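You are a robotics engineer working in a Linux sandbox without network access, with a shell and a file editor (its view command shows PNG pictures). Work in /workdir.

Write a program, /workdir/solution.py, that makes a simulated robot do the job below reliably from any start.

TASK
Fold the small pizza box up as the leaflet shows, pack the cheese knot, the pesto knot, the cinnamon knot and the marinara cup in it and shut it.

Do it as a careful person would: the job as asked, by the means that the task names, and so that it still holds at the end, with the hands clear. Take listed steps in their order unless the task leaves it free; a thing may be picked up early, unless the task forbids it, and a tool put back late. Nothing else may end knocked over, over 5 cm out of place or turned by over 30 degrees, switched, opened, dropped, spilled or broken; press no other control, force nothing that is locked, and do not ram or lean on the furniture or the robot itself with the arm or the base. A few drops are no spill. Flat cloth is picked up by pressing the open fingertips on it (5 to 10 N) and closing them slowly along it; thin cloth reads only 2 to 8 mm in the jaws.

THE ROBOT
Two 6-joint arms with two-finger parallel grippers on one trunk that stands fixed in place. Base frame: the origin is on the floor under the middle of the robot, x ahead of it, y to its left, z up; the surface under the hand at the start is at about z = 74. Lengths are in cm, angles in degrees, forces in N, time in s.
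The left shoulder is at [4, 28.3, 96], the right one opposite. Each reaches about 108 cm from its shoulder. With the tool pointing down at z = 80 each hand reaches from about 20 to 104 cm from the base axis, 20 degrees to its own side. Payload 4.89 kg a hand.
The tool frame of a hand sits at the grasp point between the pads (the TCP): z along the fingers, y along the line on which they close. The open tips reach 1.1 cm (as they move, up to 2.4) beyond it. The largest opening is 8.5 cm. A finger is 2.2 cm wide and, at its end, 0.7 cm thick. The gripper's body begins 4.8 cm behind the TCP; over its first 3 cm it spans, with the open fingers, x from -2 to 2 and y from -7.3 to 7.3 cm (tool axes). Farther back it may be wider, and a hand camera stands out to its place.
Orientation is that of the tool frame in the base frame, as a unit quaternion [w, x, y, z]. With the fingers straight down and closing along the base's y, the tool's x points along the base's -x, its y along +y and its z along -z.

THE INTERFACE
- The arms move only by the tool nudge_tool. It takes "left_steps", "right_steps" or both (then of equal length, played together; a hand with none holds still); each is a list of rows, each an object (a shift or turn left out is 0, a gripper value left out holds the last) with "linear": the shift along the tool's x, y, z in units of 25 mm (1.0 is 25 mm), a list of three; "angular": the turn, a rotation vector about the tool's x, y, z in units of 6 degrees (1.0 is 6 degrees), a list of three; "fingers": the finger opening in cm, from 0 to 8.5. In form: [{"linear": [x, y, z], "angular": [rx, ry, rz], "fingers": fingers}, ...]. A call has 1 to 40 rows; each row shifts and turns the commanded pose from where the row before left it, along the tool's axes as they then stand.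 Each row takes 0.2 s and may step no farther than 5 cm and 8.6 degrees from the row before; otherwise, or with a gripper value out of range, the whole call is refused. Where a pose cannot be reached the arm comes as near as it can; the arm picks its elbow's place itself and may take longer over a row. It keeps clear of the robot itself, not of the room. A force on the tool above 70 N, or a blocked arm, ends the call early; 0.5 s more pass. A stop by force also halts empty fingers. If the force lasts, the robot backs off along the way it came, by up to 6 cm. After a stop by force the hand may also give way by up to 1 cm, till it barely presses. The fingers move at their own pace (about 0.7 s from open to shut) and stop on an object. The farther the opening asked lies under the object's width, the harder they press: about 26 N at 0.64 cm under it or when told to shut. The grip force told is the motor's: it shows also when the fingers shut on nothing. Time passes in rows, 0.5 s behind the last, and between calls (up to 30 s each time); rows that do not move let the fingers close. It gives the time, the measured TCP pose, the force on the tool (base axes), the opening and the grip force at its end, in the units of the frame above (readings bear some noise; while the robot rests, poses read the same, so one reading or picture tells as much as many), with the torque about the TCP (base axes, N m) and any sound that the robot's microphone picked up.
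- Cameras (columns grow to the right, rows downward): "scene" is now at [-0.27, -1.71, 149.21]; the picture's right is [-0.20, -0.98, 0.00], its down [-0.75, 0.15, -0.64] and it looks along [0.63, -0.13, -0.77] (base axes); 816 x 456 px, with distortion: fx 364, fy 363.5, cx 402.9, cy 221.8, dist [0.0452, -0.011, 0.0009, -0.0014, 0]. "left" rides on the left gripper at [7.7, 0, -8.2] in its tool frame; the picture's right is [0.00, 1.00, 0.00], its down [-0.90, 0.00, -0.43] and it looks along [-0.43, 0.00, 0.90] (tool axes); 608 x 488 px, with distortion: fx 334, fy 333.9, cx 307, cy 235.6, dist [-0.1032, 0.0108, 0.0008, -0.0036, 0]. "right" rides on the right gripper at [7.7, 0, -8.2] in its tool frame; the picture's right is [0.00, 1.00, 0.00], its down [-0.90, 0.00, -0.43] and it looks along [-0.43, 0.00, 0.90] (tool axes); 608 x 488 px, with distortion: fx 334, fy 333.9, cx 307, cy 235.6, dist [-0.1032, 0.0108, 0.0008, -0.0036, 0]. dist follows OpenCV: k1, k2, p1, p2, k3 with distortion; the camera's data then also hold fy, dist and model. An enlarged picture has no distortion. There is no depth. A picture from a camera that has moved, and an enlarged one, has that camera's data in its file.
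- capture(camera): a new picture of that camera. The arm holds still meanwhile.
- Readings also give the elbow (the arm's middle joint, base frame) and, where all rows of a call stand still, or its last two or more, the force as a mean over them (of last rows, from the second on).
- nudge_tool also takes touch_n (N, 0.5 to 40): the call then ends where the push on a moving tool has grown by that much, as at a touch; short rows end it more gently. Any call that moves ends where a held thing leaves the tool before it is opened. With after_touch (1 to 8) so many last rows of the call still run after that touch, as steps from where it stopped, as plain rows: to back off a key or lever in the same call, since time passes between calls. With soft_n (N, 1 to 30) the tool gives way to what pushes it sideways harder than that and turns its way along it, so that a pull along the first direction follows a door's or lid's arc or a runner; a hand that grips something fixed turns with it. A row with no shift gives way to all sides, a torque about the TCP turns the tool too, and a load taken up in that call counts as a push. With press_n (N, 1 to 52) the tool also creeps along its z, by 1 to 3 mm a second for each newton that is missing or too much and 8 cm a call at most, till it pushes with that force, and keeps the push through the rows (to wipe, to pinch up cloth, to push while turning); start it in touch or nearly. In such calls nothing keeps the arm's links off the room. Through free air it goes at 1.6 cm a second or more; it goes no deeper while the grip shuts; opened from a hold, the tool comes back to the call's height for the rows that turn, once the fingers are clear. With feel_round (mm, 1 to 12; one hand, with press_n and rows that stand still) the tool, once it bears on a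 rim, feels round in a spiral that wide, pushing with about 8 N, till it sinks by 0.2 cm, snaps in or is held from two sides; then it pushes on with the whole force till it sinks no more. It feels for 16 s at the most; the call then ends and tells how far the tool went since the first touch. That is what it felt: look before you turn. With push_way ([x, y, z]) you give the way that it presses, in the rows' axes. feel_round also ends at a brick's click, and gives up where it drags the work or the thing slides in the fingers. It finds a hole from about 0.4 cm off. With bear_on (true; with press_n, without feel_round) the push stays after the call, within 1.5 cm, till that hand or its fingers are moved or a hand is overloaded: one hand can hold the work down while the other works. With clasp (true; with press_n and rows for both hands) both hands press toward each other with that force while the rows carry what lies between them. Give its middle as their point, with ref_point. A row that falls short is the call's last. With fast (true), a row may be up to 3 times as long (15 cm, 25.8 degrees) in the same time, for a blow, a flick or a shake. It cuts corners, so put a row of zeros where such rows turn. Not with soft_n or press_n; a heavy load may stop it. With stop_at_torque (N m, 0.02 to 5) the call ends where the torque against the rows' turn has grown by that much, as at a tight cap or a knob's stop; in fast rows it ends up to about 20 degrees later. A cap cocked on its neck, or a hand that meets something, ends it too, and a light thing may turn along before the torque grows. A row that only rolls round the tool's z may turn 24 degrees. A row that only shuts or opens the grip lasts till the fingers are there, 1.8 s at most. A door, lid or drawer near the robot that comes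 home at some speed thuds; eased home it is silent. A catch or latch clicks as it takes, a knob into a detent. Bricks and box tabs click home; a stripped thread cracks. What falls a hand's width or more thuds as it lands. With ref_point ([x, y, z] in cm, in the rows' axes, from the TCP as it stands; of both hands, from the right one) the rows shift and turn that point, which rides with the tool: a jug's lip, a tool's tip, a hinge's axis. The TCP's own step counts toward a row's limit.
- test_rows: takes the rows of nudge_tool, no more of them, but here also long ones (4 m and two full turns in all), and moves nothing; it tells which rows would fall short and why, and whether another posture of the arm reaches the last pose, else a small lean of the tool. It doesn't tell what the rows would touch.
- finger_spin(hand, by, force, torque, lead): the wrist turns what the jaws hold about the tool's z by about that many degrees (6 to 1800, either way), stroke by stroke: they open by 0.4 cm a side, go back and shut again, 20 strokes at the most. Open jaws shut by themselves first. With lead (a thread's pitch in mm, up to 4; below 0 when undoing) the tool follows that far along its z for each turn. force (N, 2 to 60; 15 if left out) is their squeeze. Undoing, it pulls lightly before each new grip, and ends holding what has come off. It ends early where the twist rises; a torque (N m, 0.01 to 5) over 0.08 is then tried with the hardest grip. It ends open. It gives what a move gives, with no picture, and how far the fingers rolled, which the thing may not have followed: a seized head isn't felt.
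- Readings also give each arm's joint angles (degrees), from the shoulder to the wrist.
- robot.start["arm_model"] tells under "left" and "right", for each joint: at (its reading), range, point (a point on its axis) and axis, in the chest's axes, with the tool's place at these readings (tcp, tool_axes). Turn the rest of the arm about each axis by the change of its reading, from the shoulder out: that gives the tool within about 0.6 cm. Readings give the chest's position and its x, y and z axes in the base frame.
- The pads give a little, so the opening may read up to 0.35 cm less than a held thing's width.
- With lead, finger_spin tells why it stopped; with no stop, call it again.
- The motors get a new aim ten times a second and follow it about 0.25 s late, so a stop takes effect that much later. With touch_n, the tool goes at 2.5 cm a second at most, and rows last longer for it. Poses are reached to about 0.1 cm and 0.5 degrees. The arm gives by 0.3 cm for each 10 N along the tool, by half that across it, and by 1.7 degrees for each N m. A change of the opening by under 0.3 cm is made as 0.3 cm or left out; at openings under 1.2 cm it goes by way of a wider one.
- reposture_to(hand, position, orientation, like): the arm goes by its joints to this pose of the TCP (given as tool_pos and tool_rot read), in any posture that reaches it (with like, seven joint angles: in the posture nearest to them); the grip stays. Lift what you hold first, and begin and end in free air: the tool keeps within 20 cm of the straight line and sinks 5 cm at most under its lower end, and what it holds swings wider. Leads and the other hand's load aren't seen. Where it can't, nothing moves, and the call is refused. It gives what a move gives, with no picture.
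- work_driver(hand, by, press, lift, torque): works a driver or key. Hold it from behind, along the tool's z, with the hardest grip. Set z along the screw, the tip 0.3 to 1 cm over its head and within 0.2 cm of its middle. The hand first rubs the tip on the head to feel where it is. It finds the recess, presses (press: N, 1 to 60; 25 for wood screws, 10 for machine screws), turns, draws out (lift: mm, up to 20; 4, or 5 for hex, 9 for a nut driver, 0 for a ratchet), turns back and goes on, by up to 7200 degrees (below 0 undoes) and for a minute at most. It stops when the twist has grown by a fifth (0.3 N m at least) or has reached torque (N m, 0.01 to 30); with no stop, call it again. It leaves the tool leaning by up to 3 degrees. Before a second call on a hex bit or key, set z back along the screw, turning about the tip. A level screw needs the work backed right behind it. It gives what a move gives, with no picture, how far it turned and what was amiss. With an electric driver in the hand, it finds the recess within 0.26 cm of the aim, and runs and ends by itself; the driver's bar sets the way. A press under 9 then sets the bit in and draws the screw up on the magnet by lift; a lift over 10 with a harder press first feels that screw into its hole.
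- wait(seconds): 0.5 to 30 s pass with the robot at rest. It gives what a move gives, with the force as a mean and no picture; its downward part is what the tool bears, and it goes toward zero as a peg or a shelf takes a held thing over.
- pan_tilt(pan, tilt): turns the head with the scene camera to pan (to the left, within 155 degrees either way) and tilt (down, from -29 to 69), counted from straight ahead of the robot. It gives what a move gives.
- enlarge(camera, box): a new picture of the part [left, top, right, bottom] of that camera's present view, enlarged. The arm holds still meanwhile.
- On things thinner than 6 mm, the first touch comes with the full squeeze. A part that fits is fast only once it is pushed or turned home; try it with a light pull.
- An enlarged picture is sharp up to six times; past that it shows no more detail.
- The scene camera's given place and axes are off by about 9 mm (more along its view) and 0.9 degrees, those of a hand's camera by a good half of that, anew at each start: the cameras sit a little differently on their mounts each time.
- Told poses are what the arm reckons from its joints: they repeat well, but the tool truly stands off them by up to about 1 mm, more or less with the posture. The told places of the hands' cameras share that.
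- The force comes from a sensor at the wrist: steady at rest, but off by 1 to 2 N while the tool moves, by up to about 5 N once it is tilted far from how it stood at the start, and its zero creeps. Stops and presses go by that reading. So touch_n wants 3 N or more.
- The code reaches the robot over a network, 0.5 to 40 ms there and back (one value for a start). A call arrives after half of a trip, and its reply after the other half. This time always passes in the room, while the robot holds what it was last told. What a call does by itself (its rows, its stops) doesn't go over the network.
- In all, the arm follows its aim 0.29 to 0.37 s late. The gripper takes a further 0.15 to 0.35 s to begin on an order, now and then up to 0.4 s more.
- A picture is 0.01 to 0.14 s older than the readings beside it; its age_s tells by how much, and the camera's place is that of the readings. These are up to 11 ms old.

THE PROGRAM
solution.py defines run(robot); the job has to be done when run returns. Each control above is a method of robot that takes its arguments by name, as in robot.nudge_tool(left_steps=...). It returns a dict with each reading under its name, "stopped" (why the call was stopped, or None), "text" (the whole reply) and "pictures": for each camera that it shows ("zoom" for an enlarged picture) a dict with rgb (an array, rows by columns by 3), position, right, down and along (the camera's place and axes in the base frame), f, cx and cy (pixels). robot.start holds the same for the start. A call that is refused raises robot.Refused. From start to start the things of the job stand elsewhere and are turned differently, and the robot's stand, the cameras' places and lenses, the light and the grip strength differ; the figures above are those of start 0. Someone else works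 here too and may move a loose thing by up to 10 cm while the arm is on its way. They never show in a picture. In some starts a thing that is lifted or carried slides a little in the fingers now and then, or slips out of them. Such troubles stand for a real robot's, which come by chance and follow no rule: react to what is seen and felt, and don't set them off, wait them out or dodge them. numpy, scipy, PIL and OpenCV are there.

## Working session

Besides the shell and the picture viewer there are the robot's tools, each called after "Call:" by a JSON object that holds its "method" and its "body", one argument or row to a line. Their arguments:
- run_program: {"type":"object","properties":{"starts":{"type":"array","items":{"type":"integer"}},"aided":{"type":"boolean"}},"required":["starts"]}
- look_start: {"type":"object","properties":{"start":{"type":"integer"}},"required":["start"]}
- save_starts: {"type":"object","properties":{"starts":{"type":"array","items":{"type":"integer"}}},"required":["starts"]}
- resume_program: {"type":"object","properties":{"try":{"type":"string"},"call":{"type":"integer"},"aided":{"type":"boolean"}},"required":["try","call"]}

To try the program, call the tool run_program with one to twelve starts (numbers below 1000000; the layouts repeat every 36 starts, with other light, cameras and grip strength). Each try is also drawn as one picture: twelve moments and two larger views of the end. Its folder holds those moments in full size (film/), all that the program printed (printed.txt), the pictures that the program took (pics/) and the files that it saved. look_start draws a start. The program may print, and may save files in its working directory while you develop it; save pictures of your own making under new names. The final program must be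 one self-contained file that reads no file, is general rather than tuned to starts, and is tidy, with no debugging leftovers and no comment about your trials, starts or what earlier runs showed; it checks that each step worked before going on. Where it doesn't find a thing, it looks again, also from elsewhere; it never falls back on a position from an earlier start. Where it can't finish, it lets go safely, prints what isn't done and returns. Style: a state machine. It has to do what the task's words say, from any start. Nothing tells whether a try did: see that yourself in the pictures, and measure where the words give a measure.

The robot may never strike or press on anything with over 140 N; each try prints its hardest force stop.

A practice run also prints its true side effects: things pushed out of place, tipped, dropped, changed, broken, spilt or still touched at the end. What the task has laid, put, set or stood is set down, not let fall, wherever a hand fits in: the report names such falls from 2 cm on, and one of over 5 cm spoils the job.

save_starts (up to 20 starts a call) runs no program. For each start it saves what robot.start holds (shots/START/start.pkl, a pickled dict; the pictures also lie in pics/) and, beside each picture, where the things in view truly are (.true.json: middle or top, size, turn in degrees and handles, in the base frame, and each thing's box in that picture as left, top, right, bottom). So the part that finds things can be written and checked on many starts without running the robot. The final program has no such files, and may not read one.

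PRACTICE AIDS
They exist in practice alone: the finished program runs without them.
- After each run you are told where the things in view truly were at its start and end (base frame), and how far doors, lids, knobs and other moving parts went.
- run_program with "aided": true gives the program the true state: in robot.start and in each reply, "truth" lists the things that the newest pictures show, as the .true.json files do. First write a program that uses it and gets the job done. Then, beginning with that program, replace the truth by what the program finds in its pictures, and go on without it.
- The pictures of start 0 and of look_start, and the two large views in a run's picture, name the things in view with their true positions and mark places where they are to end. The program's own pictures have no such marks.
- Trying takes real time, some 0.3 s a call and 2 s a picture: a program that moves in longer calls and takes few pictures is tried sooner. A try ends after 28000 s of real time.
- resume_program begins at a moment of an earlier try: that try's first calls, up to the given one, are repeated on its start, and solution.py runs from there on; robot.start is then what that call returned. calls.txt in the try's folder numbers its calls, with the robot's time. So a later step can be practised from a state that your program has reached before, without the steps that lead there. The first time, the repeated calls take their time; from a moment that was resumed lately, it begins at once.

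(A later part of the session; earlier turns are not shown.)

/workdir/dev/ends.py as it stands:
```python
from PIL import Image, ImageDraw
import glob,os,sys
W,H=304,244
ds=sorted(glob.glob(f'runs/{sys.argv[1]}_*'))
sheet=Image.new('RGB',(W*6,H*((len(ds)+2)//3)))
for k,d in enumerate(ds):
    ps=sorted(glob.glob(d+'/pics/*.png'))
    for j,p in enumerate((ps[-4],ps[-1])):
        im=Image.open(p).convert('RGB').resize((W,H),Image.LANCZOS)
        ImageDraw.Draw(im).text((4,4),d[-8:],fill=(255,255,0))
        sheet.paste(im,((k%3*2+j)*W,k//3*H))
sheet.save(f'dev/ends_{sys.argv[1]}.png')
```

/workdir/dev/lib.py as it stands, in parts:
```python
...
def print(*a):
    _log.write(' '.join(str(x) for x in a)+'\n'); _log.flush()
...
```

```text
truly, at the start (base frame, cm): small pizza box middle [68.5, -23.8, 74.1], turned 165.0 degrees; cheese knot middle [80.7, 19.2, 75.7], turned -139.0 degrees; small pizza box inside top [68.4, -24.0, 74.3], turned 165.0 degrees; pesto knot middle [74.4, 13.7, 75.7], turned -89.0 degrees; cinnamon knot middle [86.2, 12.9, 75.7], turned -39.0 degrees; marinara cup middle [79.9, 7.4, 75.7], turned -139.0 degrees; small pizza box right back ear middle [54.0, -32.5, 74.1], turned to 0.0 degrees (shut 90.0, open 0.0); small pizza box back wall middle [65.3, -35.6, 74.1], turned to -0.0 degrees (shut 90.0, open 0.0); small pizza box right side middle [57.2, -20.8, 74.1], turned to 0.0 degrees (shut 90.0, open 0.0); small pizza box right lid wing middle [51.8, -44.5, 74.1], turned to 0.0 degrees (shut 90.0, open 0.0); small pizza box lid middle [62.2, -46.9, 74.1], turned to 0.0 degrees (shut 90.0, open 0.0); small pizza box left back ear middle [76.6, -38.7, 74.1], turned to 0.0 degrees (shut 90.0, open 0.0); small pizza box left side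 middle [79.8, -26.9, 74.1], turned to 0.0 degrees (shut 90.0, open 0.0); small pizza box right front ear middle [60.4, -9.0, 74.1], turned to -0.0 degrees (shut 90.0, open 0.0); small pizza box left lid wing middle [72.5, -50.1, 74.1], turned to 0.0 degrees (shut 90.0, open 0.0); small pizza box front wall middle [71.7, -12.0, 74.1], turned to -0.0 degrees (shut 90.0, open 0.0)
truly, at the end (base frame, cm): small pizza box middle [74.1, -15.3, 74.1], turned 161.0 degrees; cheese knot middle [69.6, -17.5, 75.6], turned -132.0 degrees; small pizza box inside top [74.0, -15.4, 74.3], turned 161.0 degrees; pesto knot middle [76.0, -19.5, 75.6], turned -78.0 degrees; cinnamon knot middle [72.1, -11.2, 75.6], turned -32.0 degrees; marinara cup middle [78.4, -13.6, 75.6], turned -135.0 degrees; small pizza box wall top middle [77.2, -6.5, 79.2], turned to 91.5 degrees (shut 90.0, open 0.0); small pizza box front wall middle [77.3, -6.1, 76.7], turned to 89.5 degrees (shut 90.0, open 0.0); small pizza box lid flap middle [76.9, -7.2, 77.2], turned to 87.7 degrees (shut 90.0, open 0.0); small pizza box inner wall middle [77.1, -6.8, 76.7], turned to 87.7 degrees (shut 90.0, open 0.0); small pizza box lid middle [73.9, -15.9, 79.3], turned to 92.1 degrees (shut 90.0, open 0.0); order tray middle [80.3, 13.3, 74.6], turned -139.0 degrees; small pizza box right lid wing middle [65.8, -12.7, 77.3], turned to 91.1 degrees (shut 90.0, open 0.0); small pizza box right side middle [65.5, -12.2, 76.7], turned to 90.0 degrees (shut 90.0, open 0.0); small pizza box right back ear middle [65.1, -21.9, 76.7], turned to 91.8 degrees (shut 90.0, open 0.0); small pizza box back wall middle [70.8, -24.5, 76.7], turned to 87.8 degrees (shut 90.0, open 0.0)
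truly, parts that move: small pizza box right back ear turns from 90 (shut) to 0 (open) degrees: 0 at the start, -63 to 162.9 on the way, 91.8 at the end; small pizza box back wall turns from 90 (shut) to 0 (open) degrees: -0 at the start, -0.1 to 90.6 on the way, 87.8 at the end; small pizza box right side turns from 90 (shut) to 0 (open) degrees: 0 at the start, 0 to 156.2 on the way, 90 at the end; small pizza box right lid wing turns from 90 (shut) to 0 (open) degrees: 0 at the start, 0 to 157.5 on the way, 91.1 at the end; small pizza box lid turns from 90 (shut) to 0 (open) degrees: 0 at the start, -1.1 to 92.1 on the way, 92.1 at the end; small pizza box left back ear turns from 90 (shut) to 0 (open) degrees: 0 at the start, -69.9 to 166.2 on the way, 92.9 at the end; small pizza box left side turns from 90 (shut) to 0 (open) degrees: 0 at the start, 0 to 158.3 on the way, 90.8 at the end; small pizza box right front ear turns from 90 (shut) to 0 (open) degrees: -0 at the start, -63.1 to 164.7 on the way, 89.6 at the end

start 530: the program ran to its end; ended at 1204 s after 509 calls; force stops 0; side effects: none; picture: runs/078_start530/film.png
truly, at the start (base frame, cm): small pizza box middle [82.4, -22.7, 74.1], turned -157.0 degrees; cheese knot middle [53.3, 14.8, 75.7], turned -50.0 degrees; small pizza box inside top [82.5, -22.9, 74.3], turned -157.0 degrees; pesto knot middle [58.7, 8.4, 75.7], turned 0.0 degrees; cinnamon knot middle [59.7, 20.2, 75.7], turned 50.0 degrees; marinara cup middle [65.1, 13.8, 75.7], turned -50.0 degrees; order tray middle [59.2, 14.3, 74.6], turned -50.0 degrees; small pizza box right front ear middle [66.8, -16.0, 74.1], turned to -0.0 degrees (shut 90.0, open 0.0); small pizza box right side middle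 [71.6, -27.3, 74.1], turned to -0.0 degrees (shut 90.0, open 0.0); small pizza box front wall middle [77.6, -11.4, 74.1], turned to -0.0 degrees (shut 90.0, open 0.0); small pizza box right back ear middle [76.4, -38.5, 74.1], turned to 0.0 degrees (shut 90.0, open 0.0); small pizza box wall top middle [76.5, -8.8, 74.1], turned to -0.0 degrees (shut 90.0, open 0.0); small pizza box inner wall middle [75.4, -6.2, 74.1], turned to -0.0 degrees (shut 90.0, open 0.0); small pizza box back wall middle [87.2, -34.0, 74.1], turned to -0.0 degrees (shut 90.0, open 0.0); small pizza box left front ear middle [88.4, -6.9, 74.1], turned to -0.0 degrees (shut 90.0, open 0.0); small pizza box left side middle [93.2, -18.1, 74.1], turned to -0.0 degrees (shut 90.0, open 0.0)
truly, at the end (base frame, cm): small pizza box middle [84.1, -13.0, 74.1], turned -174.0 degrees; cheese knot middle [81.1, -17.0, 75.6], turned -84.0 degrees; small pizza box inside top [84.1, -13.1, 74.3], turned -174.0 degrees; pesto knot middle [87.8, -16.2, 75.6], turned 15.0 degrees; cinnamon knot middle [80.3, -10.1, 75.6], turned 62.0 degrees; marinara cup middle [87.0, -9.3, 75.6], turned -53.0 degrees; small pizza box wall top middle [83.0, -3.7, 79.2], turned to 90.6 degrees (shut 90.0, open 0.0); small pizza box front wall middle [83.0, -3.4, 76.7], turned to 89.4 degrees (shut 90.0, open 0.0); small pizza box inner wall middle [83.1, -4.1, 76.7], turned to 88.6 degrees (shut 90.0, open 0.0); small pizza box lid middle [84.1, -13.6, 78.9], turned to 93.9 degrees (shut 90.0, open 0.0); small pizza box lid flap middle [83.1, -4.5, 76.5], turned to 85.9 degrees (shut 90.0, open 0.0); small pizza box right lid wing middle [75.5, -14.3, 76.9], turned to 90.7 degrees (shut 90.0, open 0.0); small pizza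 box right side middle [75.0, -14.0, 76.7], turned to 90.1 degrees (shut 90.0, open 0.0); small pizza box right back ear middle [78.8, -22.8, 76.7], turned to 92.4 degrees (shut 90.0, open 0.0); small pizza box back wall middle [85.2, -22.7, 76.7], turned to 88.2 degrees (shut 90.0, open 0.0); small pizza box left lid wing middle [92.7, -12.4, 76.9], turned to 91.8 degrees (shut 90.0, open 0.0)
truly, parts that move: small pizza box right front ear turns from 90 (shut) to 0 (open) degrees: -0 at the start, -70.6 to 163 on the way, 89.6 at the end; small pizza box right side turns from 90 (shut) to 0 (open) degrees: -0 at the start, -0 to 158.5 on the way, 90.1 at the end; small pizza box front wall turns from 90 (shut) to 0 (open) degrees: -0 at the start, -0 to 90.6 on the way, 89.4 at the end; small pizza box right back ear turns from 90 (shut) to 0 (open) degrees: 0 at the start, -70.6 to 163.7 on the way, 92.4 at the end; small pizza box wall top turns from 90 (shut) to 0 (open) degrees: -0 at the start, -0 to 97.2 on the way, 90.6 at the end; small pizza box inner wall turns from 90 (shut) to 0 (open) degrees: -0 at the start, -0 to 103.9 on the way, 88.6 at the end; small pizza box back wall turns from 90 (shut) to 0 (open) degrees: -0 at the start, -0.2 to 90.6 on the way, 88.2 at the end; small pizza box left front ear turns from 90 (shut) to 0 (open) degrees: -0 at the start, -68.1 to 162.3 on the way, 89.6 at the end

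start 538: the program ran to its end; ended at 1071 s after 454 calls; force stops 0; side effects: none; picture: runs/078_start538/film.png
truly, at the start (base frame, cm): small pizza box middle [70.1, -21.1, 74.1], turned -146.0 degrees; cheese knot middle [83.8, 13.9, 75.7], turned 92.0 degrees; small pizza box inside top [70.2, -21.2, 74.3], turned -146.0 degrees; pesto knot middle [83.5, 22.3, 75.7], turned 142.0 degrees; cinnamon knot middle [75.4, 13.7, 75.7], turned -168.0 degrees; marinara cup middle [75.1, 22.1, 75.7], turned 92.0 degrees; small pizza box right side middle [60.4, -27.7, 74.1], turned to 0.0 degrees (shut 90.0, open 0.0); small pizza box front wall middle [63.3, -11.0, 74.1], turned to -0.0 degrees (shut 90.0, open 0.0); small pizza box right front ear middle [53.6, -17.5, 74.1], turned to -0.0 degrees (shut 90.0, open 0.0); small pizza box wall top middle [61.6, -8.6, 74.1], turned to -0.0 degrees (shut 90.0, open 0.0); small pizza box inner wall middle [60.0, -6.2, 74.1], turned to 0.0 degrees (shut 90.0, open 0.0); order tray middle [79.4, 18.0, 74.6], turned 92.0 degrees; small pizza box back wall middle [77.0, -31.2, 74.1], turned to -0.0 degrees (shut 90.0, open 0.0); small pizza box right back ear middle [67.3, -37.7, 74.1], turned to 0.0 degrees (shut 90.0, open 0.0); small pizza box left side middle [79.8, -14.5, 74.1], turned to 0.0 degrees (shut 90.0, open 0.0); small pizza box left front ear middle [72.9, -4.4, 74.1], turned to -0.0 degrees (shut 90.0, open 0.0)
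truly, at the end (base frame, cm): small pizza box middle [69.9, -7.9, 74.1], turned 172.0 degrees; cheese knot middle [66.0, -11.1, 75.6], turned 83.0 degrees; small pizza box inside top [69.8, -8.1, 74.3], turned 172.0 degrees; pesto knot middle [72.8, -11.9, 75.6], turned 133.0 degrees; cinnamon knot middle [66.8, -4.2, 75.6], turned -179.0 degrees; marinara cup middle [73.7, -5.2, 75.6], turned 101.0 degrees; small pizza box wall top middle [71.2, 1.4, 79.2], turned to 91.5 degrees (shut 90.0, open 0.0); small pizza box front wall middle [71.2, 1.7, 76.7], turned to 89.4 degrees (shut 90.0, open 0.0); small pizza box inner wall middle [71.1, 1.0, 76.7], turned to 87.7 degrees (shut 90.0, open 0.0); small pizza box lid middle [69.8, -8.6, 78.9], turned to 93.9 degrees (shut 90.0, open 0.0); small pizza box lid flap middle [71.0, 0.5, 76.5], turned to 86.0 degrees (shut 90.0, open 0.0); order tray middle [79.4, 18.0, 74.6], turned 92.0 degrees; small pizza box right lid wing middle [61.2, -7.1, 76.9], turned to 91.3 degrees (shut 90.0, open 0.0); small pizza box right side middle [60.8, -6.6, 76.7], turned to 90.2 degrees (shut 90.0, open 0.0); small pizza box right back ear middle [62.4, -16.1, 76.7], turned to 94.0 degrees (shut 90.0, open 0.0); small pizza box back wall middle [68.5, -17.6, 76.7], turned to 88.2 degrees (shut 90.0, open 0.0)
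truly, parts that move: small pizza box right side turns from 90 (shut) to 0 (open) degrees: 0 at the start, 0 to 158.8 on the way, 90.2 at the end; small pizza box front wall turns from 90 (shut) to 0 (open) degrees: -0 at the start, -0.1 to 90.5 on the way, 89.4 at the end; small pizza box right front ear turns from 90 (shut) to 0 (open) degrees: -0 at the start, -71.6 to 164.8 on the way, 89.6 at the end; small pizza box wall top turns from 90 (shut) to 0 (open) degrees: -0 at the start, -0.1 to 97.4 on the way, 91.5 at the end; small pizza box inner wall turns from 90 (shut) to 0 (open) degrees: 0 at the start, 0 to 106.4 on the way, 87.7 at the end; small pizza box back wall turns from 90 (shut) to 0 (open) degrees: -0 at the start, -0.1 to 90.6 on the way, 88.2 at the end; small pizza box right back ear turns from 90 (shut) to 0 (open) degrees: 0 at the start, -71.5 to 166.3 on the way, 94 at the end; small pizza box left side turns from 90 (shut) to 0 (open) degrees: 0 at the start, 0 to 157.9 on the way, 90.6 at the end
```

```bash
cd /workdir && cmp solution.py runs/078_start538/solution.py && echo "solution.py is the tested file"; for d in runs/078_*; do echo "$d: $(cat $d/printed.txt | cut -c1-140)"; done; python3 dev/ends.py 078; python3 - <<'E'
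import glob
for d in sorted(glob.glob('/workdir/runs/07[48]_*')):
    rows=[l.split() for l in open(d+'/calls.txt')]
    pairs=[k for k in range(1,len(rows)) if rows[k][3]=='capture' and rows[k-1][3]=='capture']
    a,b=pairs[-2],pairs[-1]
    print(d[-8:],'two-hand steps',len(pairs),'pictures while packing',sum(r[3]=='capture' for r in rows[a+1:b-1]),'calls',b-a)
E
```

```text
solution.py is the tested file
runs/078_start504: 
runs/078_start505: 
runs/078_start510: 
runs/078_start512: 
runs/078_start515: 
runs/078_start517: 
runs/078_start519: 
runs/078_start522: 
runs/078_start525: 
runs/078_start527: 
runs/078_start530: 
runs/078_start538: 
start434 two-hand steps 14 pictures while packing 10 calls 99
start435 two-hand steps 14 pictures while packing 13 calls 96
start436 two-hand steps 15 pictures while packing 9 calls 110
start437 two-hand steps 15 pictures while packing 9 calls 107
start439 two-hand steps 14 pictures while packing 11 calls 118
start441 two-hand steps 14 pictures while packing 9 calls 104
start442 two-hand steps 14 pictures while packing 10 calls 108
start449 two-hand steps 14 pictures while packing 9 calls 102
start461 two-hand steps 14 pictures while packing 9 calls 116
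start462 two-hand steps 14 pictures while packing 11 calls 98
start463 two-hand steps 14 pictures while packing 13 calls 101
start470 two-hand steps 14 pictures while packing 11 calls 97
start504 two-hand steps 14 pictures while packing 13 calls 106
start505 two-hand steps 14 pictures while packing 9 calls 100
start510 two-hand steps 14 pictures while packing 10 calls 111
start512 two-hand steps 14 pictures while packing 11 calls 92
start515 two-hand steps 14 pictures while packing 9 calls 111
start517 two-hand steps 14 pictures while packing 9 calls 111
start519 two-hand steps 14 pictures while packing 9 calls 115
start522 two-hand steps 14 pictures while packing 10 calls 109
start525 two-hand steps 14 pictures while packing 11 calls 109
start527 two-hand steps 14 pictures while packing 13 calls 115
start530 two-hand steps 14 pictures while packing 12 calls 114
start538 two-hand steps 14 pictures while packing 12 calls 111
```

View /workdir/dev/ends_078.png

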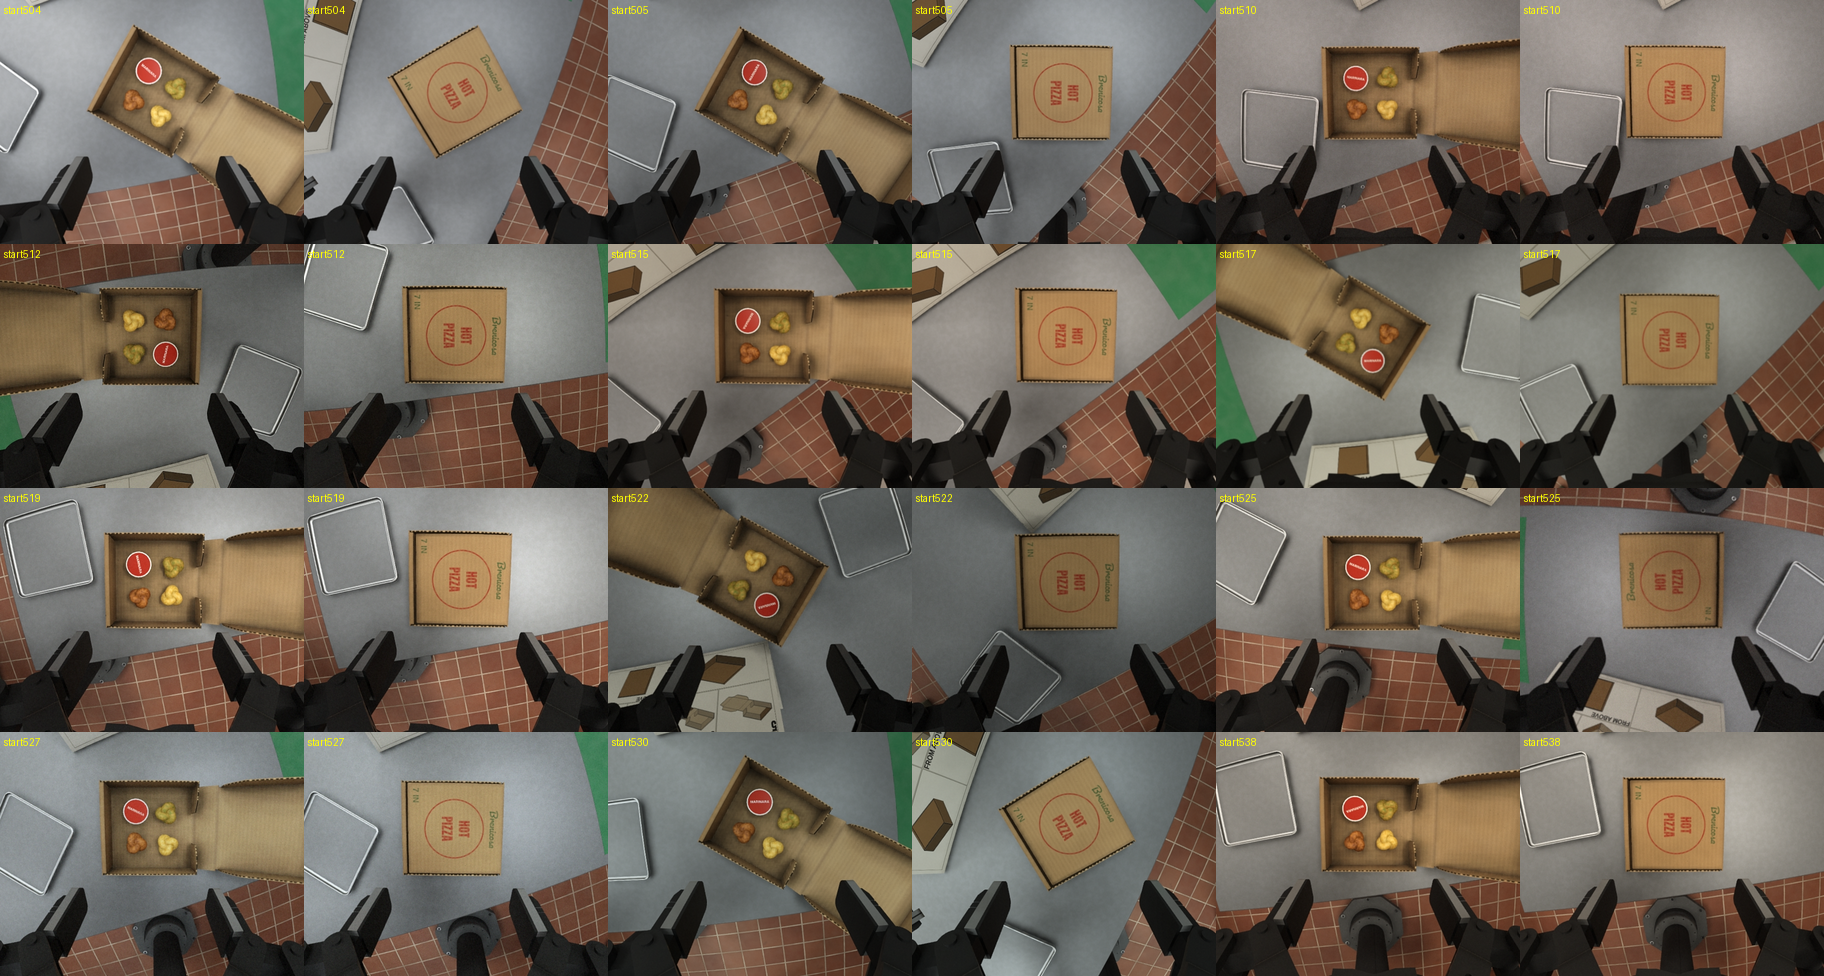

